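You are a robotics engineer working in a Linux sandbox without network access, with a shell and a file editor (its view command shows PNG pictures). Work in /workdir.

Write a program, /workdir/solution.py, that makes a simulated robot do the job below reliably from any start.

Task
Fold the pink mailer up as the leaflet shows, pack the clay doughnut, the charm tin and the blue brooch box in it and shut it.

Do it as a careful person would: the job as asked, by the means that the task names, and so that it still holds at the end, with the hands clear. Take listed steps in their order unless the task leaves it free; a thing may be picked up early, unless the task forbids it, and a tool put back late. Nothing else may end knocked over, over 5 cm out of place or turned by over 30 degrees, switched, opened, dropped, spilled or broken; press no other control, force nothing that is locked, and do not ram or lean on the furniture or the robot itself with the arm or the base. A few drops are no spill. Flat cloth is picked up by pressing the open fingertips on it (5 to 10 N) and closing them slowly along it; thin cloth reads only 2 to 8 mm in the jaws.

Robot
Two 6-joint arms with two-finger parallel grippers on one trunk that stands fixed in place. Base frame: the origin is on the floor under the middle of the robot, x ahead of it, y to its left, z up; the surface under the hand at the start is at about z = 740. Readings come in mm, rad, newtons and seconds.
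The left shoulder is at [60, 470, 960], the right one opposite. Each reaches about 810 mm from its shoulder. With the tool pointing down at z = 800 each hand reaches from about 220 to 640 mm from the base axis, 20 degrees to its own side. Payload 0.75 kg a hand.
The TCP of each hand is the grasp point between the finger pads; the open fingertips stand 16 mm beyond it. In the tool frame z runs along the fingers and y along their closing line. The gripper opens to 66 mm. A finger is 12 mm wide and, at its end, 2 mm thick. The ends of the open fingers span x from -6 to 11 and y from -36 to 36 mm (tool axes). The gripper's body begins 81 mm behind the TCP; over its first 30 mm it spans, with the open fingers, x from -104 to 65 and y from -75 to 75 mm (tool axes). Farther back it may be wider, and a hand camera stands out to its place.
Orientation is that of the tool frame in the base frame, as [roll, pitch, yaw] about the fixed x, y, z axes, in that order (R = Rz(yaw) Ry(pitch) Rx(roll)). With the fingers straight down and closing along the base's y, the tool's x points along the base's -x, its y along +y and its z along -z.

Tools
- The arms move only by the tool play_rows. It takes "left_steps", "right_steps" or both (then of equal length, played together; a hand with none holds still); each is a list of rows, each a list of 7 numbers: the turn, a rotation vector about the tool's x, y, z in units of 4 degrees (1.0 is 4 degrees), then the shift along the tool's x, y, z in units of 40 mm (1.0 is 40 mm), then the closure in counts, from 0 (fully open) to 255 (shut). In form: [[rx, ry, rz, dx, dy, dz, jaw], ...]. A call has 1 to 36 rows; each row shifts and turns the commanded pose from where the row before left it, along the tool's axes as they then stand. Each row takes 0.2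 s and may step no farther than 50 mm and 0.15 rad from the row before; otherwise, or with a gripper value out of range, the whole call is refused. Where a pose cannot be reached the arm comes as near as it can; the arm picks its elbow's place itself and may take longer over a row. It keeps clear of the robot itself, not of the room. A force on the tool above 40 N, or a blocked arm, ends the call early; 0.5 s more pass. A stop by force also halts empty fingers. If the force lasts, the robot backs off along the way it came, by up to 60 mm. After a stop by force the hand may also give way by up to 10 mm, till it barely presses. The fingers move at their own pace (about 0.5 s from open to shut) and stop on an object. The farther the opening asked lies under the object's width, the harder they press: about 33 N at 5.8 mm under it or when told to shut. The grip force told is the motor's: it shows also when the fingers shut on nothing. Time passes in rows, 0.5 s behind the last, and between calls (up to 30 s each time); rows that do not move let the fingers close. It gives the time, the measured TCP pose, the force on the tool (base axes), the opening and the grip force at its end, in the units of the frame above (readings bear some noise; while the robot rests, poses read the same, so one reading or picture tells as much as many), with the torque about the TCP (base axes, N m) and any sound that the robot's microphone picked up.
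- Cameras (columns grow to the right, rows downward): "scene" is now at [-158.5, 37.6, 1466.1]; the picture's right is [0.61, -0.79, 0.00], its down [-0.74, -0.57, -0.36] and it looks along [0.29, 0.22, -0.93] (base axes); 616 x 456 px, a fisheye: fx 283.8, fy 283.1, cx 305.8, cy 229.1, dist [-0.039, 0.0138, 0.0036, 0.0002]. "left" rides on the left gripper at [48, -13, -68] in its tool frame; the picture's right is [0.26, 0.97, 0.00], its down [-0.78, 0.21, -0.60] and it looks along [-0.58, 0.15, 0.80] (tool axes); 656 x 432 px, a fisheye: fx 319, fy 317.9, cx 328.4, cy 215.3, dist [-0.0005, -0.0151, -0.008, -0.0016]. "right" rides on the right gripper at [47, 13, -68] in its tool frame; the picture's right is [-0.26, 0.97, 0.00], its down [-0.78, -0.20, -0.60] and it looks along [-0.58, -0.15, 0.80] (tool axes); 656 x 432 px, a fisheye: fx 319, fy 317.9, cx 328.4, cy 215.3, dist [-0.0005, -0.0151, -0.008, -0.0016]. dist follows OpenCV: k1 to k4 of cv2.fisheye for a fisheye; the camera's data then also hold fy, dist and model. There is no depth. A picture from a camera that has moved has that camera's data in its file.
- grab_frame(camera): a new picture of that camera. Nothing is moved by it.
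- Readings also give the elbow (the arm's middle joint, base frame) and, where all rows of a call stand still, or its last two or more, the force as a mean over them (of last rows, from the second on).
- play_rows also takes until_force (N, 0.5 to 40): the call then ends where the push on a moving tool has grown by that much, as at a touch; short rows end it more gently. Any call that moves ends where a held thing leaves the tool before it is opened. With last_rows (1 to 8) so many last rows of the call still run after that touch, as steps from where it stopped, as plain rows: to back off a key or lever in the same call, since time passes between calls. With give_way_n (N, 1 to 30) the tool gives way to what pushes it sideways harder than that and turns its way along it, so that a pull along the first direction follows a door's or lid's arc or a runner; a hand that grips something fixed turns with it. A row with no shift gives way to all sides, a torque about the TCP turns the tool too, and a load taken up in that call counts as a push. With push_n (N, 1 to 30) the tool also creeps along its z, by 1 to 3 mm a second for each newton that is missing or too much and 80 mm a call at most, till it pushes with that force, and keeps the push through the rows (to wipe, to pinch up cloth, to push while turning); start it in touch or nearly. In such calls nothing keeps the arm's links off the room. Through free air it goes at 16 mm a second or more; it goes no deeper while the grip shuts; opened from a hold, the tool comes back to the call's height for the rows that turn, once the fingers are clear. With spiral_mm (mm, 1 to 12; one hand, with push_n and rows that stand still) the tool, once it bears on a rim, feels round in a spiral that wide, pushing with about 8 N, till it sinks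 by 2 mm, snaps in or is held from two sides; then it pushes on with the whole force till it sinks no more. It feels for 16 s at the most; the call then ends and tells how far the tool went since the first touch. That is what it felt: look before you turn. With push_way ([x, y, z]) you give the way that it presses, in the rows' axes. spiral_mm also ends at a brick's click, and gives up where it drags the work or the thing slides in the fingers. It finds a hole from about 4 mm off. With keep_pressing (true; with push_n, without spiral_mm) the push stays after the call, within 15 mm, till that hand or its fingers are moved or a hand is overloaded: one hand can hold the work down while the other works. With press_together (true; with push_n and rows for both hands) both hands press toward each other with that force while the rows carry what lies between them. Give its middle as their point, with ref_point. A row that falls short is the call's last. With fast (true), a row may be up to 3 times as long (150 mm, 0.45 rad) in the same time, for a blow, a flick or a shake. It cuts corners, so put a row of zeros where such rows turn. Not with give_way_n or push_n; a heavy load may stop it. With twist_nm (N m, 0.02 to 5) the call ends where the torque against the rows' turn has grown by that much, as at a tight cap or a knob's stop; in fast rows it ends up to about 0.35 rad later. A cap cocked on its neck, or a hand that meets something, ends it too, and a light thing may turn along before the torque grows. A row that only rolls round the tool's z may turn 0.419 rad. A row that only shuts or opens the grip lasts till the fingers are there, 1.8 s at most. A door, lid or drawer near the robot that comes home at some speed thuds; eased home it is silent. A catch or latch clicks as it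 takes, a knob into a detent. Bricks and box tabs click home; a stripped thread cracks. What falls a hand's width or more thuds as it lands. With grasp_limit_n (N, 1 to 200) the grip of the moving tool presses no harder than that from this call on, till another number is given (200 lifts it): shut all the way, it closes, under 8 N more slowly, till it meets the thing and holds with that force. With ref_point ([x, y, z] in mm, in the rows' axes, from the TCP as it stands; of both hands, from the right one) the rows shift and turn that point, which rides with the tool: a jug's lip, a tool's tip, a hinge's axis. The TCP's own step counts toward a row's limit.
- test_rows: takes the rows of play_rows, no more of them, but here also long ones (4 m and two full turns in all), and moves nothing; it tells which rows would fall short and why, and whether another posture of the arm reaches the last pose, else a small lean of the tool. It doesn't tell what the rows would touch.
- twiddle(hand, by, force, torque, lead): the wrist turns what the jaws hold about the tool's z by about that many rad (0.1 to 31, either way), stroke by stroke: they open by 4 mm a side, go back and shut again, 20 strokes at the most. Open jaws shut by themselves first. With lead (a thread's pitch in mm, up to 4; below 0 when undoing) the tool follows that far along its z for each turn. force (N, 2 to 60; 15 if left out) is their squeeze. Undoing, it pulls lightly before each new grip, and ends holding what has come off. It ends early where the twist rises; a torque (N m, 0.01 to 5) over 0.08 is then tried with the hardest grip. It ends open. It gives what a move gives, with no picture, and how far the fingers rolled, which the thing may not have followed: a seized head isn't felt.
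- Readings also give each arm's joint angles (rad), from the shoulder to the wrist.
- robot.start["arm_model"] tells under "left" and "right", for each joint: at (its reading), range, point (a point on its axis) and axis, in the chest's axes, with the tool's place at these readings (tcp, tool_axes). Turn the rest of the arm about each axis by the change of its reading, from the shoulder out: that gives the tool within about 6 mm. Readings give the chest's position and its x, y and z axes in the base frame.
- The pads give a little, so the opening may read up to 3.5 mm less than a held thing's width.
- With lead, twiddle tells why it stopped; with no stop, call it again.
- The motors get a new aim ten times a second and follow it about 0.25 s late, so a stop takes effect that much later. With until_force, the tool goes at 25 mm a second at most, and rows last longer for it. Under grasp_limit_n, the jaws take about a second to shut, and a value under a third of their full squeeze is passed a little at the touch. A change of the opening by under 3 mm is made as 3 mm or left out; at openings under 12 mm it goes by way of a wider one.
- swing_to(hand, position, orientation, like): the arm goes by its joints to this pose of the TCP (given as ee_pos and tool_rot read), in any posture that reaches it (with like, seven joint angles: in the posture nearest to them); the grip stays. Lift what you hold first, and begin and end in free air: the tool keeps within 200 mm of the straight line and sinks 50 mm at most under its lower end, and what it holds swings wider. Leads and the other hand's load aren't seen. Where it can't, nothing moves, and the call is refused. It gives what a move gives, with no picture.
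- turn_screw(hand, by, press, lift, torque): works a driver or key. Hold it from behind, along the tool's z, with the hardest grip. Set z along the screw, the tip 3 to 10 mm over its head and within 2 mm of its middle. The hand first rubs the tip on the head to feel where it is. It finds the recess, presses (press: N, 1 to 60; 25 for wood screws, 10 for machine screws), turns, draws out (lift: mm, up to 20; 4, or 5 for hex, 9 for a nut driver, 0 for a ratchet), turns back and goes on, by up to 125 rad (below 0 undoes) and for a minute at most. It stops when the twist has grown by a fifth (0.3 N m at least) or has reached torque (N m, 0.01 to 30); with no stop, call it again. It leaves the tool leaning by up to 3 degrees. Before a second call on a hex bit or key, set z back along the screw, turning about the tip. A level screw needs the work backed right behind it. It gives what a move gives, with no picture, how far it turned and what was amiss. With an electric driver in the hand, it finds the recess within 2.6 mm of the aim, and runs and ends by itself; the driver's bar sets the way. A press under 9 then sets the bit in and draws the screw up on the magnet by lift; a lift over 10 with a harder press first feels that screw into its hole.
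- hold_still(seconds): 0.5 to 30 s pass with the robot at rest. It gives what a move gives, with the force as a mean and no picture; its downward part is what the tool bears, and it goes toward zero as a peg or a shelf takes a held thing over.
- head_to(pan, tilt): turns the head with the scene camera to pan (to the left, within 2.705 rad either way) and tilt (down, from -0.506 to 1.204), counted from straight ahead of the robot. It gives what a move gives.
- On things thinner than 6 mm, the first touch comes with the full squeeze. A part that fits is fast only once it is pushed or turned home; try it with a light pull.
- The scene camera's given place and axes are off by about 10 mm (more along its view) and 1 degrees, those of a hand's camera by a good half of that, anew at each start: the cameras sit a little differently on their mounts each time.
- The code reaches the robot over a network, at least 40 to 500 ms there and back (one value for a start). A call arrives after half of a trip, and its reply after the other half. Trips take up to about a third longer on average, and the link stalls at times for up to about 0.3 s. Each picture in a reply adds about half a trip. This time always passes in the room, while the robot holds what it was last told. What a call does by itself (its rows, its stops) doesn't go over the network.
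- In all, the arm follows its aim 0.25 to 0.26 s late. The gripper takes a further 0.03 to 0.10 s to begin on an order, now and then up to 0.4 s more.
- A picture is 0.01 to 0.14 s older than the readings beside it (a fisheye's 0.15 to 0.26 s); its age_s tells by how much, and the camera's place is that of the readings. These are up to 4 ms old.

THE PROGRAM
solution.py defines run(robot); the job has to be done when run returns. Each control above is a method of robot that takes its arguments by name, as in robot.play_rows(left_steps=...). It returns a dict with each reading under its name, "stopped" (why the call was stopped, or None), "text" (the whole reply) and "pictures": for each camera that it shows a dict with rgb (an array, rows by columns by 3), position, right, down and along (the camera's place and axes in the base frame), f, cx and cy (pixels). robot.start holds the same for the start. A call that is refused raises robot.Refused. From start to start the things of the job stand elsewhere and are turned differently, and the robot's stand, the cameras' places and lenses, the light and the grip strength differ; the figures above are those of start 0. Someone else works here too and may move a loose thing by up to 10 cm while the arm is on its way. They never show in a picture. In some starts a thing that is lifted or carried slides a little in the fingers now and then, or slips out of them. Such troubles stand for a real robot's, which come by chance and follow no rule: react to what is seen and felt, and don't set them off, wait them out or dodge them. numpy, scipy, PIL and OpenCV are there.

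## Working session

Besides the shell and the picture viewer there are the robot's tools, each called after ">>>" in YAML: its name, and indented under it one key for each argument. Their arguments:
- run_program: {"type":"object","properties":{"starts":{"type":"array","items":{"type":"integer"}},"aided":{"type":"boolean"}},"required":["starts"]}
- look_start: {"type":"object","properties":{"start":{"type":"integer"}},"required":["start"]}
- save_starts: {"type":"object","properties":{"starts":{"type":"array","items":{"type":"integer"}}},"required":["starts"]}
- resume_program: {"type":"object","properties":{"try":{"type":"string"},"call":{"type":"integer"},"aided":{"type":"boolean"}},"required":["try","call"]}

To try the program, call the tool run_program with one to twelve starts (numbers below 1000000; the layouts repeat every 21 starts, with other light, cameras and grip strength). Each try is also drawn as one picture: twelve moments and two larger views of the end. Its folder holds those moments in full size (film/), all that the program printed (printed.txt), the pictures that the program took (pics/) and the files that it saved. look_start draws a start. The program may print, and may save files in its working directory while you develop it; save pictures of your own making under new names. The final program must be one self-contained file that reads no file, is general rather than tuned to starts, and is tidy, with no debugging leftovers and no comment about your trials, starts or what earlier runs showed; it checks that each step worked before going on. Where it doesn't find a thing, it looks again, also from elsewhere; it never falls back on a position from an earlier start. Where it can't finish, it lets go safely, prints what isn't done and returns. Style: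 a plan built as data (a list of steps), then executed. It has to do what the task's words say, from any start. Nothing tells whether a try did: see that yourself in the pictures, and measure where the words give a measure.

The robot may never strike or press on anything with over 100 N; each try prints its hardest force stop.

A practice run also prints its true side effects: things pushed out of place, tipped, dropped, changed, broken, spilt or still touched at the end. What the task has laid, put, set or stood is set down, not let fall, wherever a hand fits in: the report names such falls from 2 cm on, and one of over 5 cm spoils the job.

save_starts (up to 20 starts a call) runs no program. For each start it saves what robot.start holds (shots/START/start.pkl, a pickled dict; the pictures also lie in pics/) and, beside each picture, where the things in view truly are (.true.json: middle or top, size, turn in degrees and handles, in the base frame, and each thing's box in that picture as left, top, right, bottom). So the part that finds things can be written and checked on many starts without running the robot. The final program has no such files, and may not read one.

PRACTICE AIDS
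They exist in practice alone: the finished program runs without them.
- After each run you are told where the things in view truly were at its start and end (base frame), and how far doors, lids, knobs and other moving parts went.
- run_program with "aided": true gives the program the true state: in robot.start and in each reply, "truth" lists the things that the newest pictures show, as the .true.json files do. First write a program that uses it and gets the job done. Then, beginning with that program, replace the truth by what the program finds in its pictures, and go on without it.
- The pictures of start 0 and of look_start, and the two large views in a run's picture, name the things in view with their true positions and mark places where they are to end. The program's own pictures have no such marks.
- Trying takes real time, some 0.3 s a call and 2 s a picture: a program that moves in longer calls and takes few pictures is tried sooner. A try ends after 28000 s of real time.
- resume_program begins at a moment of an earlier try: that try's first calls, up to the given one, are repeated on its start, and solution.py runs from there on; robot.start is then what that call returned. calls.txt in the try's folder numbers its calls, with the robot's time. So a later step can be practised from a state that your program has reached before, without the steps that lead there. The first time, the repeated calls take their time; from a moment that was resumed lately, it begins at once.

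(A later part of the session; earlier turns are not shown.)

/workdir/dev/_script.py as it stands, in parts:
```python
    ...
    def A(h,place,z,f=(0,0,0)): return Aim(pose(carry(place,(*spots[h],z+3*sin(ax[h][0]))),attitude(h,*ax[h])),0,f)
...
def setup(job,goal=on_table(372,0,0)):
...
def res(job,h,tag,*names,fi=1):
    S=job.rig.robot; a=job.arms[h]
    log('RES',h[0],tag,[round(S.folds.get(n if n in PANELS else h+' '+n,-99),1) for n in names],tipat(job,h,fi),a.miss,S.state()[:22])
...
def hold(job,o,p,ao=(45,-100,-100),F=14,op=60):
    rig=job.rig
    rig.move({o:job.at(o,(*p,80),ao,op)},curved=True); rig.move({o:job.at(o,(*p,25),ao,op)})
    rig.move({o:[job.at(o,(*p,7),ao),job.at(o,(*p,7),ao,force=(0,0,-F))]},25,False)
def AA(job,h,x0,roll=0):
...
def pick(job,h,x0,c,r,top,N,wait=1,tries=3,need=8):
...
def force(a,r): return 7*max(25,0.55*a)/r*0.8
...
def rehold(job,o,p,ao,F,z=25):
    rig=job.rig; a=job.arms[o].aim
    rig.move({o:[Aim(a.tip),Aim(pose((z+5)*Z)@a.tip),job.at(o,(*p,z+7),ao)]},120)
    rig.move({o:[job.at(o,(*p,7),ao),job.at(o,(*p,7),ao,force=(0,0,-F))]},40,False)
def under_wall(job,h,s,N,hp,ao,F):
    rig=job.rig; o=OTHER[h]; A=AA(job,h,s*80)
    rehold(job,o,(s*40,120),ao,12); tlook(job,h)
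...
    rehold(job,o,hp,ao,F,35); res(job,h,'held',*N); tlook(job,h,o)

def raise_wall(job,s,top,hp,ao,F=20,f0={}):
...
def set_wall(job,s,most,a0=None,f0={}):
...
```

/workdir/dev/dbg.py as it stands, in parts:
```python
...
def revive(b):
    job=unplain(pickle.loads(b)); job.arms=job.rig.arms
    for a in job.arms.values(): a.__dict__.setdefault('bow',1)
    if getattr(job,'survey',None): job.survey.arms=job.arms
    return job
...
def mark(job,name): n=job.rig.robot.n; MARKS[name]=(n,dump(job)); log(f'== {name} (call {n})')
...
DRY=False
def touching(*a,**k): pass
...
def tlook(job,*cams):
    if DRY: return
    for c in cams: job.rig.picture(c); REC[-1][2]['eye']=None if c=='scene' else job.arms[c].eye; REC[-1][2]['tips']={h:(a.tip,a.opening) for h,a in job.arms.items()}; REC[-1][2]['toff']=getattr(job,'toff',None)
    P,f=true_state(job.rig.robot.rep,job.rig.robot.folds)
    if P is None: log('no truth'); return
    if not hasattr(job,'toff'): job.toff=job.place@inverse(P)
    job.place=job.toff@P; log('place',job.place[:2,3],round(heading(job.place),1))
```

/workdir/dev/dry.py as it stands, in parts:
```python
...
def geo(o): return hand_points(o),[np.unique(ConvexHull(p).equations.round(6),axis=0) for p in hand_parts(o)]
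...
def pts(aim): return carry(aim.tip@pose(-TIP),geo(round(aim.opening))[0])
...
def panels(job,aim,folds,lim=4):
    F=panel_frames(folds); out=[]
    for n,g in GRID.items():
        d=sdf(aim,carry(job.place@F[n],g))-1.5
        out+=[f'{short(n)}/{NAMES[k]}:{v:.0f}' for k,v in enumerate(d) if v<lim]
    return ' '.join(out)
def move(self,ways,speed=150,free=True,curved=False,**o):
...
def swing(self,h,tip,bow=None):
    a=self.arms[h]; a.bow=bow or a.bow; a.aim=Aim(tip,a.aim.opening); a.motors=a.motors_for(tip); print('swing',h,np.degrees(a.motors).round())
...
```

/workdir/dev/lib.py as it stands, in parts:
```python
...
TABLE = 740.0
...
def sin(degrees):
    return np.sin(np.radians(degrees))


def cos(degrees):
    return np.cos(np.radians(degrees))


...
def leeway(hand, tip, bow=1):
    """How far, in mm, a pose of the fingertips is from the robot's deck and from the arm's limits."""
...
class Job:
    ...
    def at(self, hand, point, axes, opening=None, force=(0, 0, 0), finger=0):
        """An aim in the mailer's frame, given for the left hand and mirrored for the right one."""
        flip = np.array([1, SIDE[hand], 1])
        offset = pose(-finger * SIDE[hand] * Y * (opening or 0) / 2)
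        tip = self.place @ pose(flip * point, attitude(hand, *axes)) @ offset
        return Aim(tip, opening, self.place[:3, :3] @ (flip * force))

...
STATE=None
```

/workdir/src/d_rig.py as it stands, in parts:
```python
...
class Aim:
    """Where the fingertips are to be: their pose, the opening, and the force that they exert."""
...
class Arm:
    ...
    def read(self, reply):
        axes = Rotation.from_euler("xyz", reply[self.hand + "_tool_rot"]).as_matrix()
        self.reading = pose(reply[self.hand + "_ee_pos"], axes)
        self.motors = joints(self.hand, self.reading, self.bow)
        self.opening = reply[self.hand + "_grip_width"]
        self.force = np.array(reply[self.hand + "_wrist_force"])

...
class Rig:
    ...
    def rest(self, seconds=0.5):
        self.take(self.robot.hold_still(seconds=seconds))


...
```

```bash
cd /workdir && cat src/c_vision.py; cat dev/dbg.py build.py r.sh
```

```text
# ---------------------------------------------------------------- pictures

class Picture:
    """A fisheye picture with its lens model."""

    def __init__(self, data):
        self.rgb = cv2.GaussianBlur(np.asarray(data["rgb"], np.float32), (0, 0), 0.8)
        self.focal = np.array([data["f"], data["fy"]])
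        self.centre = np.array([data["cx"], data["cy"]])
        self.dist = np.r_[np.asarray(data["dist"])[::-1], 1]
        u, _, v = np.linalg.svd(np.c_[data["right"], data["down"], data["along"]])
        self.told = pose(data["position"], u @ v)

    def project(self, eye, points):
        p = carry(inverse(eye), points)
        radius = np.hypot(p[..., 0], p[..., 1]) + 1e-9
        angle = np.arctan2(radius, p[..., 2])
        bent = angle * np.polyval(self.dist, np.minimum(angle, 1.3) ** 2)
        return self.centre + self.focal * p[..., :2] * (bent / radius)[..., None]

    def rays(self, eye, pixels):
        p = (np.asarray(pixels, float) - self.centre) / self.focal
        bent = angle = np.linalg.norm(p, axis=-1, keepdims=True) + 1e-9
        for _ in range(8):
            angle = bent / np.polyval(self.dist, np.minimum(angle, 1.3) ** 2)
        return np.concatenate([np.sin(angle) * p / bent, np.cos(angle)], -1) @ eye[:3, :3].T

    def sample(self, pixels):
        return cv2.remap(self.rgb, pixels.astype(np.float32), None, cv2.INTER_LINEAR)

    def across(self, eye, points, tangents, outward):
        """Where edge points lie in the picture, and the picture's direction across the edge."""
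        pixels = self.project(eye, points)
        across = unit((self.project(eye, points + 0.5 * tangents) - pixels)[:, ::-1] * (1, -1))
        sign = ((self.project(eye, points + 0.5 * outward) - pixels) * across).sum(1)
        return pixels, across * np.where(sign < 0, -1, 1)[:, None]


def rose(rgb):
    """How far a colour leans to magenta; about zero for wood and for all greys."""
    return rgb @ np.array([0.67, -1, 0.33], np.float32)


def pinkness(rgb):
    return rose(rgb) / (rgb.max(-1) + 1)


def find_blank_edges(picture, eye, points, normals, reach):
    pixels, across = picture.across(eye, points, np.cross(Z, normals), normals)
    steps = np.arange(-reach - 4, reach + 4.01, 0.5)
    strip = picture.sample(pixels[:, None] + across[:, None] * steps[:, None])
    pink, light, tint = pinkness(strip), strip.max(-1), rose(strip)
    lit = light > 0.4 * np.percentile(light, 90)
    if lit.sum() < 100:
        return np.zeros(len(points), bool), pixels, across
    low, high = np.percentile(pink[lit], [15, 85])
    middle = (low + high) / 2
    fall = np.maximum(tint[:, 7:-9] - tint[:, 9:-7], 0)
    rated = fall * (lit[:, :-16] & lit[:, 16:] & (pink[:, :-16] > middle + 0.02) & (pink[:, 16:] < middle - 0.02))
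    weight = fall ** 2 * (np.abs(np.arange(fall.shape[1]) - rated.argmax(1)[:, None]) <= 3)
    shift = (weight * steps[8:-8]).sum(1) / (weight.sum(1) + 1e-9)
    return rated.max(1) > 3, pixels + across * shift[:, None], across


def sight_blank(picture, eye, reaches):
    """The camera's pose over the flat blank and its covariance, from a guess; None if it isn't seen."""
    points, normals = blank_rim()
    for reach in reaches:
        seen, pixels, across = find_blank_edges(picture, eye, points, normals, reach)
        if seen.sum() < 60:
            return None

        def misses(six):
            miss = (picture.project(eye @ nudge(six), points[seen]) - pixels[seen]) * across[seen]
            return np.r_[miss.sum(1), six * reach * np.repeat([0.005, 0.001], 3)]

        fit = least_squares(misses, np.zeros(6), loss="cauchy", f_scale=reach / 6, x_scale=np.repeat([1, 5], 3))
        eye = eye @ nudge(fit.x)
    if (np.abs(fit.fun) < 0.7).mean() < 0.75:
        return None
    return eye, 0.5 * np.linalg.inv(fit.jac.T @ fit.jac)


def finger_outline(opening):
    """Points on the open fingers' outline as the hand's camera sees it: place, tangent, outward."""
    rows = []
    for start, tangent, outward, lengths in (
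            ((-2.2, 0.07, 15.4), (-0.355, 0.098, -1), (-1, -1, 0), np.arange(3, 52, 3)),
            ((-2.2, 0.07, 15.4), (1, 0, 0), (0, -1, 1), np.arange(2.5, 8, 1.25)),
            ((7.8, 1.77, 15.4), (0.198, 0.444, -1), (1, 1, 0), np.arange(3, 34, 2))):
        for flip in ((1, 1, 1), (1, -1, 1)):
            rows += [np.array([start + n * np.array(tangent) + Y * opening / 2, tangent, outward]) * flip
                     for n in lengths]
    return np.moveaxis(np.array(rows), 1, 0)


def find_finger_edges(picture, mount, opening, reach):
    points, tangents, outward = finger_outline(opening)
    pixels, across = picture.across(mount, points, tangents, outward)
    steps = np.arange(-reach - 0.5, reach + 0.6, 0.5)
    light = picture.sample(pixels[:, None] + across[:, None] * steps[:, None]).max(-1)
    rise = np.maximum(light[:, 2:] - light[:, :-2], 0)
    weight = rise ** 2 * (np.abs(np.arange(rise.shape[1]) - rise.argmax(1)[:, None]) <= 3)
    shift = (weight * steps[1:-1]).sum(1) / (weight.sum(1) + 1e-9)
    seen = rise.max(1) > 12
    return points[seen], (pixels + across * shift[:, None])[seen], across[seen]


def plan_view(picture, eye, height, cell):
    """The picture laid onto the level plane at that height, and each cell's place."""
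    x, y = np.meshgrid(np.arange(60, 820, cell), np.arange(-520, 640, cell), indexing="ij")
    places = np.stack([x, y, np.full(x.shape, TABLE + height)], -1)
    return picture.sample(picture.project(eye, places)), places


def search_blank(picture, eye, cell=4.0):
    """Match the blank's shape at all places and angles in the pink parts of a picture."""
    view, places = plan_view(picture, eye, CARD, cell)
    lit = view.max(-1) > 0.55 * np.percentile(view.max(-1), 70)
    pink = pinkness(view)
    evidence = (np.clip((pink - np.median(pink[lit]) - 0.08) / 0.05, -1, 1) * lit).astype(np.float32)
    half = int(280 / cell)
    evidence = np.pad(evidence, half)
    best = (-np.inf, None)
    for degrees in range(-180, 180, 3):
        shape = np.zeros((2 * half + 1,) * 2, np.float32)
        for *_, outline in PANELS.values():
            corners = outline @ turn(Z * np.radians(degrees))[:2, :2].T / cell + half
            cv2.fillPoly(shape, [np.round(corners[:, ::-1]).astype(np.int32)], 1)
        score = cv2.matchTemplate(evidence, shape, cv2.TM_CCORR) / shape.sum()
        peak = np.unravel_index(score.argmax(), score.shape)
        if score[peak] > best[0]:
            best = (score[peak], on_table(*places[peak][:2], degrees))
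    return best[1] if best[0] > 0.35 else None


# ---- development harness
import pickle, time, base64, zlib, traceback
np.set_printoptions(precision=1, suppress=True, linewidth=220)
LOG=[]; REC=[]
def log(*a): LOG.append(' '.join(str(x) for x in a))
TN={'front wall':'front','back wall':'back','lid':'lid','tuck flap':'tuck'}
for _h in ('left','right'):
    for _a,_b in (('front ear','front ear'),('back ear','back ear'),('lid wing','wing'),('outer wall','outer'),('wall top','top'),('inner wall','inner')): TN[_h+' '+_a]=_h+' '+_b
def short(n): return n.replace('left ','L').replace('right ','R').replace('front ear','fe').replace('back ear','be').replace('outer','o').replace('inner','i').replace('top','t').replace('wing','w')
def fmt(f,lim=0.6): return ' '.join(f'{short(k)}={f[k]:.0f}' for k in CREASES if k in f and abs(f[k])>lim)
class Spy:
    def __init__(s,robot): s.r=robot; s.start=robot.start; s.Refused=robot.Refused; s.n=0; s.job=None; s.folds={}; s.now={}; s.things={}; s.t=0; s.see(robot.start)
    def see(s,rep):
        s.now={}
        for t in rep.get('truth') or []:
            if 'now' in t: s.now[TN[t['name'][12:]]]=t['now']
            else: s.things[t['name']]=t
        s.folds.update(s.now)
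    def state(s):
        m=s.things.get('pink mailer')
        return (f"M{[int(v) for v in m['centre']]}a{m['yaw']+90:.0f}"+(f"t{m['tilt']}" if m['tilt'] else '')+' '+fmt(s.now)) if m else ''
    def __getattr__(s,name):
        def call(**kw):
            rep=getattr(s.r,name)(**kw); s.n+=1; s.see(rep); s.t=rep.get('t',s.t); s.name=name; s.kw=kw; s.rep=rep
            REC.append((s.n,name,kw,rep)); return rep
        return call
_take=Rig.take
def take(self,reply):
    try: _take(self,reply)
    except Trouble as e: log('STOP',self.robot.n,e); raise
    s=self.robot; o=f'{s.n} t{s.t:.0f}'; B=inverse(s.job.place) if s.job is not None and getattr(s.job,'place',None) is not None else np.eye(4)
    for h,a in self.arms.items():
        if h+'_steps' in s.kw: o+=f" {h[0].upper()}{(B@a.tip)[:3,3]} miss{a.miss} F{a.force.round().astype(int)} w{a.opening:.1f}"
    extra=[l[:220] for l in reply['text'].split('\n') if not l.startswith(('t:','left_','right_','chest','head p','left joints','right joints','truth','stop'))]
    log(o,s.state(),*extra,reply['stopped'] or ''); return reply
Rig.take=take
def dump(job):
    r=job.rig.robot; job.rig.robot=None; b=pickle.dumps(plain(job)); job.rig.robot=r; return b
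def plain(o):
    if isinstance(o,Picture): return None
    if isinstance(o,dict): return {k:plain(v) for k,v in o.items()}
    if type(o) in (list,tuple): return type(o)(plain(v) for v in o)
    if type(o).__name__ in globals() and hasattr(o,'__dict__'): return {'__cls':type(o).__name__,**plain(o.__dict__)}
    return o
def unplain(o):
    if isinstance(o,dict):
        d={k:unplain(v) for k,v in o.items() if k!='__cls'}
        if '__cls' not in o: return d
        x=object.__new__(globals()[o['__cls']]); x.__dict__.update(d); return x
    if type(o) in (list,tuple): return type(o)(unplain(v) for v in o)
    return o
def revive(b):
    job=unplain(pickle.loads(b)); job.arms=job.rig.arms
    for a in job.arms.values(): a.__dict__.setdefault('bow',1)
    if getattr(job,'survey',None): job.survey.arms=job.arms
    return job
MARKS={}
def mark(job,name): n=job.rig.robot.n; MARKS[name]=(n,dump(job)); log(f'== {name} (call {n})')
def run(robot):
    spy=Spy(robot); t0=time.time()
    if STATE:
        spy.n,b=pickle.loads(zlib.decompress(base64.b64decode(STATE))); job=revive(b); job.rig.robot=spy
        for k,v in Job(spy).__dict__.items() if 'left' in robot.start.get('pictures',{}) and 'right' in robot.start['pictures'] else (): job.__dict__.setdefault(k,v)
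    else: job=Job(spy)
    spy.job=job
    try: script(job)
    except Exception: log(traceback.format_exc())
    mark(job,'end'); log('real',round(time.time()-t0),'cpu',round(time.process_time()))
    open('log.txt','w').write('\n'.join(LOG)+'\n'); pickle.dump(MARKS,open('marks.pkl','wb'))
    for n,name,kw,rep in REC:
        for p in rep.get('pictures',{}).values(): p['rgb']=cv2.imencode('.png',np.asarray(p['rgb']))[1]
    pickle.dump(REC,open('rec.pkl','wb'))
DRY=False
def touching(*a,**k): pass
CEN={'floor':(0,0),'front':(-83,0),'back':(83,0),'lid':(164.5,0),'tuck':(242.3,0)}
for _h,_s in SIDE.items():
    for _n,(_x,_y) in {'wing':(165.6,96.3),'back ear':(81.7,109.6),'front ear':(-81.7,109.6),'outer':(0,115),'top':(0,144.8),'inner':(0,174.2)}.items(): CEN[_h+' '+_n]=(_x,_s*_y)
def true_state(rep,folds=None):
    T={('floor' if t['name']=='pink mailer' else TN.get(t['name'][12:])):t for t in rep.get('truth') or [] if t['name'].startswith('pink')}; T.pop(None,None)
    f=dict(folds or {}); f.update({n:t['now'] for n,t in T.items() if 'now' in t}); F=panel_frames(f)
    ok=lambda n: n=='floor' or (n in T and ok(PANELS[n][0]))
    N=[n for n in T if ok(n)]
    if len(N)<3: return None,f
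    a=np.array([carry(F[n],(*CEN[n],1.5))[:2] for n in N]); b=np.array([T[n]['centre'][:2] for n in N])
    ac,bc=a-a.mean(0),b-b.mean(0); t=np.arctan2((ac[:,0]*bc[:,1]-ac[:,1]*bc[:,0]).sum(),(ac*bc).sum())
    return on_table(*(b.mean(0)-turn(Z*t)[:2,:2]@a.mean(0)),np.degrees(t)),f
def tlook(job,*cams):
    if DRY: return
    for c in cams: job.rig.picture(c); REC[-1][2]['eye']=None if c=='scene' else job.arms[c].eye; REC[-1][2]['tips']={h:(a.tip,a.opening) for h,a in job.arms.items()}; REC[-1][2]['toff']=getattr(job,'toff',None)
    P,f=true_state(job.rig.robot.rep,job.rig.robot.folds)
    if P is None: log('no truth'); return
    if not hasattr(job,'toff'): job.toff=job.place@inverse(P)
    job.place=job.toff@P; log('place',job.place[:2,3],round(heading(job.place),1))
"""build.py script.py [run_dir mark]: dev solution = src/*.py + harness + script (optionally resuming from a mark)."""
import sys,glob,pickle,base64,zlib
s=''.join(open(f).read() for f in sorted(glob.glob('/workdir/src/*.py'))); st=None
if len(sys.argv)>2:
    m=pickle.load(open(sys.argv[2]+'/marks.pkl','rb'))[sys.argv[3]]; st=base64.b64encode(zlib.compress(pickle.dumps(m))).decode(); print('resume at call',m[0])
lib=s+open('/workdir/dev/dbg.py').read()
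open('/workdir/dev/lib.py','w').write(lib+'STATE=None\n')
import re
def src(f): return re.sub(r'^#include (\S+)',lambda m:src('/workdir/dev/'+m[1]),open(f).read(),flags=re.M)
open('/workdir/dev/_script.py','w').write(src(sys.argv[1]))
open('/workdir/solution.py','w').write(lib+f'STATE={st!r}\n'+src(sys.argv[1]))
compile(open('/workdir/solution.py').read(),'s','exec')
#!/bin/bash
# r.sh [n]: RES lines of the latest run(s)
n=${1:-$(ls /workdir/runs | tail -1 | cut -c1-3)}
for d in /workdir/runs/${n}*; do echo $d; grep -hE "^RES|Trouble:|Error|^==|^STOP|click|sound" $d/log.txt | sed -E 's/^RES //; s/ +/ /g; s/\[ /[/g; s/(M\[[^ ]* [^ ]* [^ ]*).*/\1/' | cut -c1-170; done
```

```bash
cd /workdir && for f in s1 h1 h2 h3 s14 dry pic; do echo "#### $f"; cat dev/$f.py; done; ls runs; ./r.sh
```

```text
#### s1
def slide(job,goal,spots):
    rig=job.rig; start=job.place
    ps=[on_table(*(start[:2,3]+t*(goal-start)[:2,3]),heading(start)+t*(heading(goal)-heading(start))) for t in np.linspace(0,1.1,7)]
    ax={h:easiest(h,[carry(p,(*spots[h],3)) for p in ps[::3]]) for h in SIDE}; log(ax)
    def A(h,place,z,f=(0,0,0)): return Aim(pose(carry(place,(*spots[h],z+3*sin(ax[h][0]))),attitude(h,*ax[h])),0,f)
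    rig.move({h:A(h,start,90) for h in SIDE},200,curved=True)
    rig.move({h:A(h,start,18) for h in SIDE})
    rig.move({h:[A(h,start,4),A(h,start,4,(0,0,-4))] for h in SIDE},30,False)
    def drag(h,a,b): return 2.0*unit(carry(b,(*spots[h],0))-carry(a,(*spots[h],0)))-4*Z
    rig.move({h:[A(h,b,4,drag(h,a,b)) for a,b in zip(ps,ps[1:])] for h in SIDE},50,False)
    rig.move({h:[A(h,ps[-1],4),A(h,ps[-1],50)] for h in SIDE},50)
    job.place=goal
def setup(job,goal=on_table(372,0,0)):
    rig=job.rig
    job.park(); job.find_blank(); log(job.place[:3,3],heading(job.place))
    for h in SIDE:
        for p,a in (((20,70,190),(0,0,-60)),((0,80,110),(25,-100,-150)),((60,60,110),(25,-130,-20)),((30,90,90),(30,-10,-90))):
            y=np.clip(job.place[1,3]*SIDE[h]+p[1],30,400)*SIDE[h]
            rig.move({h:Aim(pose((max(job.place[0,3],300)+p[0],y,TABLE+p[2]),attitude(h,*a)),OPEN)},200,curved=True)
            log(job.sight(h),job.arms[h].calibration,job.place[:3,3],heading(job.place))
        rig.move({h:Aim(pose((300,(400 if h=='left' else 100)*SIDE[h],930),attitude(h,0,0,-60)))},200,curved=True)
    job.survey.add_fingers(); job.place=job.survey.places[-1]
    def view(p,a):
        rig.move({h:Aim(pose((p[0],p[1]*SIDE[h],TABLE+p[2]),attitude(h,*a)),OPEN) for h in SIDE},200,curved=True)
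        log(job.sight(*SIDE),job.place[:3,3],heading(job.place),job.survey.solve())
    for k in range(3):
        slide(job,goal,{'left':(30,120),'right':(30,-150)})
        job.survey.places.append(job.place); view((370,150,150),(10,-90,-90))
        if np.linalg.norm((job.place-goal)[:2,3])<10 and abs(heading(job.place)-heading(goal))<4: break
    view((350,150,70),(45,-95,0))
    rig.move({'left':job.at('left',(30,150,100),(35,-80,-60))},curved=True); rig.swing('left',job.at('left',(30,150,100),(35,-80,-60)).tip,-1); rig.move({'left':job.at('left',(30,130,80),(45,-100,-80))}); log(job.sight('left'),job.survey.solve())
    rig.swing('left',job.at('left',(30,150,100),(35,-80,-60)).tip,1)
    for h in SIDE: log('cal',job.arms[h].calibration)
    rig.picture('scene'); rig.rest()
    mark(job,'flat')
#### h1
#include s1.py
def res(job,h,tag,*names,fi=1):
    S=job.rig.robot; a=job.arms[h]
    log('RES',h[0],tag,[round(S.folds.get(n if n in PANELS else h+' '+n,-99),1) for n in names],tipat(job,h,fi),a.miss,S.state()[:22])
def tipat(job,h,fi=1):
    a=job.arms[h]; return (inverse(job.place)@a.tip@pose(Y*a.aim.opening/2*SIDE[h]*fi))[:3,3]*(1,SIDE[h],1)
def hold(job,o,p,ao=(45,-100,-100),F=14,op=60):
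    rig=job.rig
    rig.move({o:job.at(o,(*p,80),ao,op)},curved=True); rig.move({o:job.at(o,(*p,25),ao,op)})
    rig.move({o:[job.at(o,(*p,7),ao),job.at(o,(*p,7),ao,force=(0,0,-F))]},25,False)
def AA(job,h,x0,roll=0):
    return lambda y,z,f=(0,0,0),lean=14,x=x0,op=66: job.at(h,(x,y,z),(lean,-90,roll),op,f,1 if roll==0 else -1)
def touch(job,h,A,e,push,far=True):
    rig=job.rig
    if far: rig.move({h:A(e+8,60)},curved=True)
    rig.move({h:A(e+8,12)}); rig.settle(h,tolerance=2.5)
    rig.move({h:[A(e+5,0),A(e+5,0,(0,0,-1.5))]},25,False)
    rig.move({h:[A(e,0,(0,-1,-1)),A(e,0,(0,-push,-0.5))]},12,False)
#### h2
#include h1.py
def pick(job,h,x0,c,r,top,N,wait=1,tries=3,need=8):
    rig=job.rig; A=AA(job,h,x0); e=c+r
    for k in range(tries):
        rig.move({h:A(e+12,50)},curved=k==0); rig.move({h:A(e+7,12)}); tlook(job,h); rig.move({h:A(e+6,9)}); rig.settle(h,tolerance=2.5)
        rig.move({h:[A(e+5,0),A(e+5,0,(0,0,-1))]+[A(e,z,(0,-3.5,0)) for z in np.linspace(0,2.4,7)]},20,False)
        _,y0,z0=tipat(job,h) if not DRY else (0,e,1)
        def E(z,p=3.5,lean=14,r=r,c=y0-r):
            a=np.degrees(np.arcsin(z/r)); return A(c+r*cos(a),1.3+z,(0,-p*cos(a),-p*sin(a)+min(z/20,1)),lean)
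        rig.move({h:[E(1.6),E(2.2)]+[E(z) for z in np.linspace(0,top,2+int(top/5))[1:]]},30,False); res(job,h,f'top{top} y0 {y0:.1f} z0 {z0:.1f}',*N)
        rig.rest(wait)
        rig.move({h:[E(z) for z in np.linspace(top,6,2+int((top-6)/5))[1:]]+[E(6,1.5),E(6,0),A(y0+9,7)]},30,False); res(job,h,'   out',*N)
        rig.move({h:[A(y0+6,0,lean=18),A(y0+5,0,(0,0,-1),18)]+[A(y0-1,z,(0,-3.5,0),18) for z in np.linspace(0,2.4,7)]},20,False); res(job,h,'   in',*N)
        rig.move({h:[E(4,3,25,r-2),E(8,3,35,r-4),E(10,2,48,r-7),E(10,1,58,r-10)]},40,False); res(job,h,'   UP',*N)
        if DRY or sum(job.rig.robot.folds[h+' '+n] for n in N)>need: return
        rig.move({h:A(e+12,14,lean=40)})
    raise Trouble('pick')
def force(a,r): return 7*max(25,0.55*a)/r*0.8
def by_ear(job,h,s,N,top=58,d=10):
    rig=job.rig; A=AA(job,h,s*80); tlook(job,h)
    rig.move({h:[A(122,6,(0,-1,0),58,s*85),A(106,5,(0,-1,0),58,s*94),A(85+d,4.5,(0,-1,0),58,s*98)]},40,False); res(job,h,'F1 low',*N)
    def W(a,k=1):
        F=k*7*min(a,max(25,0.55*a))/41; return A(85+d,4.5+41.5*sin(a),(-s*F*sin(a),0,F*cos(a)),58,s*(56.5+41.5*cos(a)+7*sin(a)))
    for a in (10,20,30,45,top):
        rig.move({h:[W(a-6),W(a)]},40,False); res(job,h,f'ear lift {a}',*N)
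    rig.rest(3); res(job,h,'+3',*N)
    rig.move({h:[W(45,0.6),W(30,0.1),W(15,0),W(8,0)]},60,False); res(job,h,'down',*N)
    if not DRY and rig.robot.folds[N[0]]<10: raise Trouble('wall')
def rehold(job,o,p,ao,F,z=25):
    rig=job.rig; a=job.arms[o].aim
    rig.move({o:[Aim(a.tip),Aim(pose((z+5)*Z)@a.tip),job.at(o,(*p,z+7),ao)]},120)
    rig.move({o:[job.at(o,(*p,7),ao),job.at(o,(*p,7),ao,force=(0,0,-F))]},40,False)
def under_wall(job,h,s,N,hp,ao,F):
    rig=job.rig; o=OTHER[h]; A=AA(job,h,s*80)
    rehold(job,o,(s*40,120),ao,12); tlook(job,h)
    rig.move({h:[A(122,7,(0,-0.5,0),58,s*85),A(104,7,(0,-0.5,0),58,s*96),A(90,7,(0,-0.5,0),58,s*104),A(70,7,(0,-0.5,0),58,s*105)]},40,False); res(job,h,'F1 low',*N,o+' outer')
    rehold(job,o,hp,ao,F,35); res(job,h,'held',*N); tlook(job,h,o)
#### h3
#include h2.py
def raise_wall(job,s,top,hp,ao,F=20,f0={}):
    rig=job.rig; h,o='left','right'; w='front' if s<0 else 'back'; N=(w,w+' ear','lid'); A=AA(job,h,s*80)
    pick(job,h,s*80,85,52.7,28,(w+' ear',))
    under_wall(job,h,s,N,hp,ao,F)
    def W(a,k=1,r=48,y=70):
        f=k*np.interp(a,(0,12,30,55,80,105),(0,7,7,5,5,8)); p=min(a*1.2,30) if s>0 else min(a,20)
        return job.at(h,(s*(56.5+r*cos(a)+(1.5+9*sin(max(a-p,0)))*sin(a)),y,1.5+r*sin(a)-1.5*cos(a)),(58,-90,0,-s*p),66,(-s*f*sin(a),0,f*cos(a)),1)
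    def H(a): return job.at(o,(*hp,7),ao,force=(-0.5*W(a).force[0],0,-F))
    for a in np.linspace(20,top,4):
        rig.move({h:[W(a-8),W(a)],o:[H(a-8),H(a)]},40,False); res(job,h,f'wall {a:.0f}',*N)
    touching(job,o,{w:a,**f0},a); touching(job,h,{w:a,w:a,**f0},a)
    rig.rest(5); res(job,h,'+5',*N)
    rig.move({h:[W(top*0.75,0.5),W(top*0.25,0)],o:H(0)},60,False)
    rig.move({h:[A(150,top/5+3,lean=58,x=s*100),A(170,70,lean=30,x=s*70)]}); res(job,h,'rest',*N)
    tlook(job,'left')
def set_wall(job,s,most,a0=None,f0={}):
    rig=job.rig; h='left'; w='front' if s<0 else 'back'; N=(w,w+' ear','lid','wing')
    if not DRY: a0=rig.robot.folds[w]
    def G(a,op=0,V=0,r=47,y=72,lean=52,fi=0):
        return job.at(h,(s*(56.5+r*cos(a)),y,1.5+r*sin(a)),(lean,-90,-90,s*(90-np.clip(a,50,130))),op,(0,0,-V),fi)
    rig.move({h:G(a0+6,36,y=150,r=105)},curved=True); tlook(job,h)
    if not DRY: a0=rig.robot.folds[w]
    rig.move({h:G(a0+6,36,y=150,r=105)}); rig.move({h:G(a0+8,36)},80); touching(job,h,{w:a0,**f0},'in'); rig.settle(h,tolerance=2); res(job,h,'around',*N)
    a1=max(a0,46); rig.move({h:[G(a1,20),G(a1),G(a1),G(a1)]},40,False); res(job,h,'grip',*N); tlook(job,h)
    V=lambda a:np.interp(a,(a1,90,135,160),(3,7,12,16))
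    for a in np.linspace(a1,130,4)[1:]:
        rig.move({h:[G(b,0,V(b)) for b in (a-16,a-8,a)]},40,False); res(job,h,f'twist {a:.0f}',*N)
    for a in np.linspace(130,most,4)[1:]:
        rig.move({h:G(a-2,10,V(a),lean=52-(a-130)*0.3*(s<0),fi=s)},40,False); res(job,h,f'press {a:.0f}',*N)
    touching(job,h,{w:a,**f0},a); tlook(job,'scene') if 0 else rig.picture('scene'); rig.rest(10); res(job,h,'+10',*N)
    rig.move({h:[G(a,10,v,fi=s) for a,v in ((135,8),(120,4),(105,2),(90,0),(75,0))]},40,False); res(job,h,'back',*N)
    rig.move({h:[G(85,36),G(85,36),G(85,36,y=150,r=105)]},100,False); res(job,h,'rest',*N)
    tlook(job,'left','scene')
#### s14
#include h3.py
def script(job):
    if not STATE and not DRY: setup(job)
    rig=job.rig; h,o='left','right'; ao=(45,-100,-100); tlook(job,'scene')
    hold(job,o,(0,-20),op=0,F=16)
    raise_wall(job,-1,100,(0,-30),ao)
    mark(job,'front'); ao=(35,-90,-140); rehold(job,o,(0,-10),ao,16,40); touching(job,o,{'front':60})
    raise_wall(job,1,62,(15,-20),ao,22,{'front':60})
    rig.move({o:[job.at(o,(15,-20,7),ao),job.at(o,(0,0,70),ao),job.at(o,(-15,220,130),ao)]})
    T=job.at(h,(0,190,140),(45,-80,-90)); rig.move({h:T},curved=True); rig.swing(h,T.tip,-1); tlook(job,h,o); mark(job,'raised')
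    set_wall(job,-1,155,60,{'back':33}); rig.move({h:job.at(h,(0,200,120),(52,-90,-90))})
    set_wall(job,1,142,33,{'front':88}); mark(job,'walls')
#### dry
"""dry.py script rundir mark [-v]: run a script without robot, printing tight clearances."""
import sys; sys.path.insert(0,'/workdir/dev')
import lib; from lib import *
from scipy.spatial import ConvexHull
from functools import lru_cache
@lru_cache(None)
def geo(o): return hand_points(o),[np.unique(ConvexHull(p).equations.round(6),axis=0) for p in hand_parts(o)]
NAMES=['rail','block','eye','wrist','tip+','tip-','fin+','fin-']
def sdf(aim,pts):
    p=carry(inverse(aim.tip@pose(-TIP)),pts); return np.array([(p@e[:,:3].T+e[:,3]).max(1).min() for e in geo(round(aim.opening))[1]])
def pts(aim): return carry(aim.tip@pose(-TIP),geo(round(aim.opening))[0])
def apart(a,b): return min(sdf(a,pts(b)).min(),sdf(b,pts(a)).min())
GRID={}
for n,(*_,o) in PANELS.items():
    g=np.stack(np.meshgrid(np.arange(-110,270,5.),np.arange(-200,201,5.)),-1).reshape(-1,2); g=np.r_[g[within(o,g)],RIMS[n][0][:,:2],o]; GRID[n]=np.c_[g,np.full(len(g),1.5)]
def panels(job,aim,folds,lim=4):
    F=panel_frames(folds); out=[]
    for n,g in GRID.items():
        d=sdf(aim,carry(job.place@F[n],g))-1.5
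        out+=[f'{short(n)}/{NAMES[k]}:{v:.0f}' for k,v in enumerate(d) if v<lim]
    return ' '.join(out)
def move(self,ways,speed=150,free=True,curved=False,**o):
    ways={h:[self.arms[h].aim]+(w if isinstance(w,list) else [w]) for h,w in ways.items()}; W={}
    def low(k,v): W[k]=min(W.get(k,1e9),v)
    for i in range(1,max(map(len,ways.values()))):
        legs={}
        for h,w in ways.items():
            a,b=w[min(i,len(w))-1],w[min(i,len(w)-1)]; b.opening=a.opening if b.opening is None else b.opening
            legs[h]=(Arm.curve if curved else Arm.leg)(self.arms[h],a,b)
        n=int(max(max(l/12,a/0.15) for _,l,a in legs.values()))+1
        for t in np.arange(1,n+1)/n:
            for h,l in legs.items():
                a=self.arms[h].aim=l[0](t); self.arms[h].motors=self.arms[h].motors_for(a.tip); self.arms[h].opening=a.opening; low(h[0]+'lee',leeway(h,a.tip,self.arms[h].bow))
                p=pts(a); low(h[0]+'tab',p[geo(round(a.opening))[0][:,2]<-30,2].min()-TABLE)
            low('hands',apart(*[a.aim for a in self.arms.values()])-10)
    f=sys._getframe(1); t={k:round(v) for k,v in W.items() if v<10 or '-v' in sys.argv}
    if t: print(f'{f.f_code.co_name}:{f.f_lineno}',t)
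def swing(self,h,tip,bow=None):
    a=self.arms[h]; a.bow=bow or a.bow; a.aim=Aim(tip,a.aim.opening); a.motors=a.motors_for(tip); print('swing',h,np.degrees(a.motors).round())
class Fake:
    n=0; t=0; Refused=KeyError
    def __init__(s): s.folds={k:0 for k in CREASES}; s.things={}; s.now={}
    def state(s): return ''
if __name__=='__main__':
    Rig.move=move; Rig.swing=swing; Rig.settle=Rig.rest=Rig.picture=lambda *a,**k:None; Job.sight=Job.look=lambda *a,**k:True
    job=revive(pickle.load(open(sys.argv[2]+'/marks.pkl','rb'))[sys.argv[3]][1]); job.rig.robot=Fake()
    G=vars(lib); G.update(DRY=True,mark=lambda *a:None,touching=lambda job,h,folds,tag='':print('  ',tag,h[0],panels(job,job.arms[h].aim,folds)))
    exec(compile(open(sys.argv[1]).read(),sys.argv[1],'exec'),G); G['script'](job)
#### pic
"""pic.py rundir out cols scale call...: montage of recorded pictures"""
import sys,pickle,cv2,numpy as np
R={r[0]:r for r in pickle.load(open(sys.argv[1]+'/rec.pkl','rb'))}; cols,sc=int(sys.argv[3]),float(sys.argv[4]); ims=[]
if len(sys.argv)==5: print([(n,r[2]['camera'][0]) for n,r in R.items() if r[1]=='grab_frame']); sys.exit()
for n in sys.argv[5:]:
    for c,p in R[int(n)][3]['pictures'].items():
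        im=cv2.imdecode(p['rgb'],1)[...,::-1]
        if c!='scene': im=im[::-1,::-1]
        im=cv2.resize(im,(int(656*sc),int(432*sc)),interpolation=cv2.INTER_AREA if sc<1 else cv2.INTER_CUBIC); cv2.putText(im,n+c,(3,14),0,0.5,(0,255,255),1); ims.append(im)
while len(ims)%cols: ims.append(ims[0]*0)
cv2.imwrite(sys.argv[2],np.vstack([np.hstack(ims[i:i+cols]) for i in range(0,len(ims),cols)]))
003_start2
004_start13
005_start13
006_start11
006_start12
006_start13
007_start13
008_start13
009_start13
010_start13
011_start13
012_start13
013_start13
013_start34
013_start55
014_start13
014_start34
015_start13
015_start15
015_start19
015_start7
016_start1
016_start14
016_start15
016_start4
017_start3
018_start13
018_start14
018_start15
019_start14
019_start15
019_start19
020_start13
020_start14
020_start15
021_start13
021_start15
022_start13
023_start13
024_start13
025_start13
/workdir/runs/025_start13
l top28 y0 136.6 z0 1.8 [28.7] [-79.2 130.7 27.1] [1. 2.1 -2.3] M[378, 2, 741]a-1
l out [8.8] [-80.1 146.1 6.1] [-0.1 0.6 -0.8] M[378, 2, 741]a-1
l in [10.6] [-79. 133.3 3.6] [0.9 -2.2 1.3] M[379, 2, 741]a-1
l UP [18.5] [-80.6 125.6 12. ] [-0.7 0.3 0.8] M[379, 2, 741]a-1
l F1 low [0.4, 22.6, -99, 3.7] [-103.6 70.4 5.8] [1.5 0.3 -1.2] M[379, 2, 747]a0t4
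l held [12.6, 30.6, 0.4] [-103.7 70.6 3.5] [1.5 0.4 -3.6] M[380, 2, 741]a0
l wall 20 [31.4, 29.0, 0.4] [-100.4 72.3 19.1] [2.4 2.7 2.6] M[380, 2, 741]a0
l wall 47 [59.9, 31.4, 0.4] [-86.4 74.3 33.3] [7.7 4.6 -2.1] M[380, 2, 741]a0
l wall 73 [87.6, 25.1, 0.4] [-68.6 77.2 44.5] [10.8 7.4 -2.7] M[380, 2, 741]a0
l wall 100 [105.5, 19.1, 0.4] [-53.4 76.9 47.9] [6.6 6.9 -1.8] M[380, 2, 743]a0t1
l +5 [108.8, 16.6, 0.4] [-51.1 76.9 47.7] [8.8 6.9 -2. ] M[380, 2, 743]a0t1
l rest [61.8, 14.6, 0.4] [-69. 172.4 70. ] [1.2 2.4 -0. ] M[380, 2, 741]a0
== front (call 90)
l top28 y0 137.0 z0 1.7 [33.8] [80.2 128.6 30.5] [0.1 -0.3 1.3] M[380, 2, 741]a0
l out [11.1] [79.4 146.3 8.4] [-0.6 0.4 1.5] M[380, 2, 741]a0
l in [24.5] [75.6 125.3 5.1] [-5. -10.6 3. ] M[380, 2, 741]a0
l UP [20.7] [75.6 122.5 12.2] [-4.6 -3.4 0.8] M[380, 2, 741]a0
l F1 low [2.6, 24.6, 0.1, 2.3] [108. 76.6 4.4] [3.1 6.3 -2.8] M[383, 3, 745]a0t2
l held [11.8, 28.8, -0.0] [100.8 67.4 3.5] [-4.4 -2.8 -3.7] M[378, -6, 741]a0
l wall 20 [24.5, 25.2, -0.2] [97.3 66.2 16.9] [-4.9 -3.3 0.7] M[372, -17, 741]a-1
l wall 34 [40.4, 26.9, -0.2] [91.4 65.9 27.9] [-6.2 -3.5 1.2] M[372, -17, 741]a-1
l wall 48 [52.0, 27.8, -0.2] [85.5 65.9 33.5] [-6.4 -3.7 -2.4] M[372, -17, 741]a-1
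l wall 62 [65.6, 27.1, -0.2] [77.3 65.8 38.9] [-7.7 -3.7 -4.2] M[372, -17, 741]a-1
l +5 [67.1, 26.9, -0.2] [76.4 65.7 39.6] [-8.6 -3.8 -3.5] M[372, -17, 741]a-1
l rest [33.0, 15.4, -0.1] [71. 169. 69.8] [1. -0.9 -0. ] M[372, -18, 741]a-1
== raised (call 123)
l around [60.6, 14.4, -0.1, 0.0] [-57.3 71.9 50.6] [-0.4 -0.1 -1.2] M[370, -23, 741]a0
<run_path>.Trouble: a pose was out of reach
== end (call 129)
```

View /workdir/start0/pics/000_scene.png

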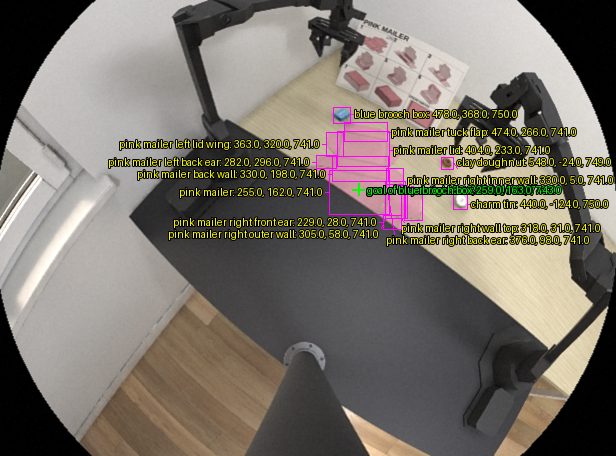

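```bash
cd /workdir && python3 - <<'E'
import re
s=open('dev/h2.py').read()
a=s.index('def force(a,r)'); b=s.index('def rehold')
s=s[:a]+s[b:]
a=s.index("    rig.move({h:[A(122,7")
s=s[:a]+'''    f=(0,-2,0)
    rig.move({h:[A(122,7,f,58,s*85),A(104,7,f,58,s*96),A(90,7,f,58,s*103),A(70,7,f,58,s*104),A(70,7,(0,-0.5,0),58,s*104)]},40,False); res(job,h,'F1 low',*N,o+' outer')
    rehold(job,o,hp,ao,F,35); res(job,h,'held',*N); tlook(job,h,o)
'''
open('dev/h2.py','w').write(s)
s=open('dev/h3.py').read()
a=s.index('def raise_wall'); b=s.index('def set_wall')
s=s[:a]+'''def raise_wall(job,s,top,hp,ao,F=20,f0={},most=None):
    rig=job.rig; h,o='left','right'; w='front' if s<0 else 'back'; N=(w,w+' ear','lid'); A=AA(job,h,s*80)
    pick(job,h,s*80,85,52.7,28,(w+' ear',))
    under_wall(job,h,s,N,hp,ao,F)
    def W(a,k=1,r=48,y=70):
        f=k*np.interp(a,(0,12,30,55,80,105,155),(0,6,6,4,4,7,12)); p=min(a*1.2,30) if s>0 else min(a,20)
        d=1.5+np.interp(a-p,(0,30,70,90,110,150),(0,4.5,8,8,5,3))
        return job.at(h,(s*(56.5+r*cos(a)+d*sin(a)),y,1.5+r*sin(a)-(d if a>90 else 1.5)*cos(a)),(58,-90,0,-s*p),66,(-s*f*sin(a),0,f*cos(a)),1)
    def H(a): return Aim(job.arms[o].aim.tip,force=(-0.5*W(a).force[0],0,-F))
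    for a in np.linspace(20,top,3):
        rig.move({h:[W(a-8),W(a)],o:[H(a-8),H(a)]},40,False); res(job,h,f'wall {a:.0f}',*N)
    touching(job,o,{w:a,**f0},a); touching(job,h,{w:a,w:a,**f0},a)
    if most:
        rig.move({h:[W(top*0.75,0.5),W(top*0.45,0)],o:H(0)},60,False)
        rehold(job,o,(24,hp[1]),ao,F,12); tlook(job,h)
        for a in np.linspace(80,most,5):
            rig.move({h:[W(a-9,r=45),W(a,r=45)],o:[H(a-9),H(a)]},40,False); res(job,h,f'wall {a:.0f}',*N)
        touching(job,o,{w:a,**f0},a); touching(job,h,{w:a,w:a,**f0},a); tlook(job,h,o)
        rig.rest(8); res(job,h,'+8',*N)
        rig.move({h:[W(135,0.7,45),W(115,0.4,45),W(95,0,45),W(70,0)],o:[H(150),H(150),H(0)]},60,False)
        rig.move({h:A(120,80,lean=40,x=s*75)})
    else:
        rig.rest(5); res(job,h,'+5',*N)
        rig.move({h:[W(top*0.75,0.5),W(top*0.25,0)],o:H(0)},60,False)
        rig.move({h:A(150,top/5+3,lean=58,x=s*100)})
    rig.move({h:A(170,80,lean=30,x=s*60)}); res(job,h,'rest',*N)
    tlook(job,'left')
'''+s[b:]
open('dev/h3.py','w').write(s)
E
cat > dev/s15.py <<'E'
#include h3.py
def script(job):
    if not STATE and not DRY: setup(job)
    rig=job.rig; h,o='left','right'; ao=(45,-100,-100); tlook(job,'scene')
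    hold(job,o,(0,-20),op=0,F=16)
    raise_wall(job,-1,80,(0,-30),ao,most=153)
    mark(job,'front'); ao=(35,-90,-140); rehold(job,o,(0,-10),ao,16,40); touching(job,o,{'front':90})
    raise_wall(job,1,66,(15,-20),ao,22,{'front':90})
    rig.move({o:[Aim(job.arms[o].aim.tip),job.at(o,(0,0,70),ao),job.at(o,(-15,220,130),ao)]})
    T=job.at(h,(0,190,140),(45,-80,-90)); rig.move({h:T},curved=True); rig.swing(h,T.tip,-1); tlook(job,h,o); mark(job,'raised')
    set_wall(job,1,150,33,{'front':88}); mark(job,'walls')
E
python3 build.py dev/s15.py runs/021_start13 flat && python3 dev/dry.py dev/_script.py runs/021_start13 flat
```

```text
resume at call 60
   80.0 r floor/tip+:1 floor/tip-:1
   80.0 l front/tip+:-4 Lfe/tip+:-6
   153.0 r floor/tip+:1 floor/tip-:1
   153.0 l front/tip+:-2 Lfe/tip+:-2
    r floor/tip+:2 floor/tip-:2 front/rail:2 Rfe/rail:2
raise_wall:92 {'ltab': 9}
   66.0 r floor/tip+:2 floor/tip-:2 back/eye:3 lid/eye:2
   66.0 l back/tip+:-5 lid/tip+:1 Lbe/tip+:-5 Lw/tip+:-1 Lw/fin+:3
swing left [-25.   9. 125. 112. -40. -54.]
   in l lid/tip+:4 Lw/tip+:-0 Lw/fin+:-6
set_wall:122 {'ltab': 7}
   150.0 l back/tip+:-1 lid/tip+:2 lid/tip-:1 Lfe/fin-:3 Lbe/tip+:0 Lw/tip-:-4 Lw/fin-:-11 Li/eye:4
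```

```bash
cd /workdir && cat > dev/q4.py <<'E'
import sys; sys.path.insert(0,'/workdir/dev')
from dry import *
job=revive(pickle.load(open('runs/021_start13/marks.pkl','rb'))['flat'][1])
print(job.place[:3,3])
for ao in ((35,-90,-140),(30,-90,-130),(28,-90,-140),(30,-80,-125),(35,-80,-110),(35,-75,-100),(25,-80,-140)):
    a=job.at('right',(0,-10,7),ao,0); b=job.at('right',(15,-20,7),ao,0)
    print(ao,round(leeway('right',a.tip)),panels(job,a,{'front':90},9),'|',panels(job,b,{'front':90,'back':68},9))
for lean in (52,58,64):
  for p in (40,48,55):
    a=148; r=47
    g=job.at('left',(56.5+r*cos(a),72,1.5+r*sin(a)),(lean,-90,-90,-p),10,finger=1)
    print(lean,p,round(leeway('left',g.tip,-1)),round(pts(g)[geo(10)[0][:,2]<-30,2].min()-TABLE),panels(job,g,{'front':88,'back':150},3))
E
python3 dev/q4.py | sed -E 's#floor/tip[+-]:[0-9-]+ ?##g'
```

```text
[373.5   0.8 740. ]
(35, -90, -140) 56 front/rail:2 Rfe/rail:2 | front/rail:5 back/eye:2 lid/eye:1
(30, -90, -130) 70 front/rail:6 Rfe/rail:7 | back/eye:4 lid/rail:6 lid/eye:5
(28, -90, -140) 74 front/rail:8 | back/eye:7 lid/eye:3
(30, -80, -125) 53 front/rail:2 Rfe/rail:2 | front/rail:6 back/eye:9 lid/eye:9
(35, -80, -110) 41 front/rail:1 Rfe/rail:7 | front/rail:-1 lid/rail:7
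(35, -75, -100) 32 front/rail:5 | front/rail:2 lid/rail:8
(25, -80, -140) 68 front/rail:8 front/tip+:8 | lid/eye:7
52 40 70 7 back/tip+:-1 lid/tip+:2 lid/tip-:1 Lbe/tip+:0 Lw/tip-:-4 Lw/fin-:-11
52 48 54 -5 back/tip+:-1 lid/tip+:1 Lfe/fin-:-4 Lbe/tip+:1 Lw/tip+:3 Lw/tip-:1 Lw/fin-:-3 Lo/fin-:2 Li/eye:1
52 55 43 -15 back/tip+:-0 lid/tip+:1 Lfe/rail:2 Lfe/fin-:-9 Lbe/tip+:1 Lw/tip+:2 Lo/tip-:3 Lo/fin-:1 Lt/fin-:3 Li/rail:-2 Li/eye:1
58 40 75 0 back/tip+:-1 lid/tip+:2 lid/tip-:2 Lbe/tip+:1 Lw/tip-:-4 Lw/fin-:-8 Lo/fin-:3 Li/eye:-1
58 48 60 -11 back/tip+:-1 lid/tip+:1 Lfe/fin-:-1 Lbe/tip+:1 Lw/tip+:3 Lw/tip-:1 Lw/fin-:-1 Lo/fin-:1 Lt/fin-:3 Li/rail:-4 Li/eye:-2
58 55 49 -21 back/tip+:-0 lid/tip+:1 Lfe/fin-:-6 Lbe/tip+:1 Lw/tip+:2 Lo/tip-:1 Lo/fin-:-2 Lt/fin-:-0 Li/rail:-9 Li/eye:-3 Li/fin-:2
64 40 81 -8 back/tip+:-1 lid/tip+:2 lid/tip-:2 Lbe/tip+:0 Lw/tip-:-3 Lw/fin-:-5 Lo/fin-:1 Lt/fin-:2 Li/rail:-3 Li/eye:-6
64 48 67 -18 back/tip+:-1 lid/tip+:1 Lfe/fin-:1 Lbe/tip+:0 Lw/tip+:3 Lw/tip-:2 Lw/fin-:0 Lo/tip-:1 Lo/fin-:-1 Lt/fin-:-1 Li/rail:-10 Li/eye:-6 Li/fin-:1
64 55 57 -26 back/tip+:-0 lid/tip+:1 Lfe/fin-:-1 Lbe/tip+:1 Lw/tip+:2 Lo/tip-:-1 Lo/fin-:-4 Lt/fin-:-3 Li/rail:-13 Li/eye:-7 Li/fin-:-1
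```

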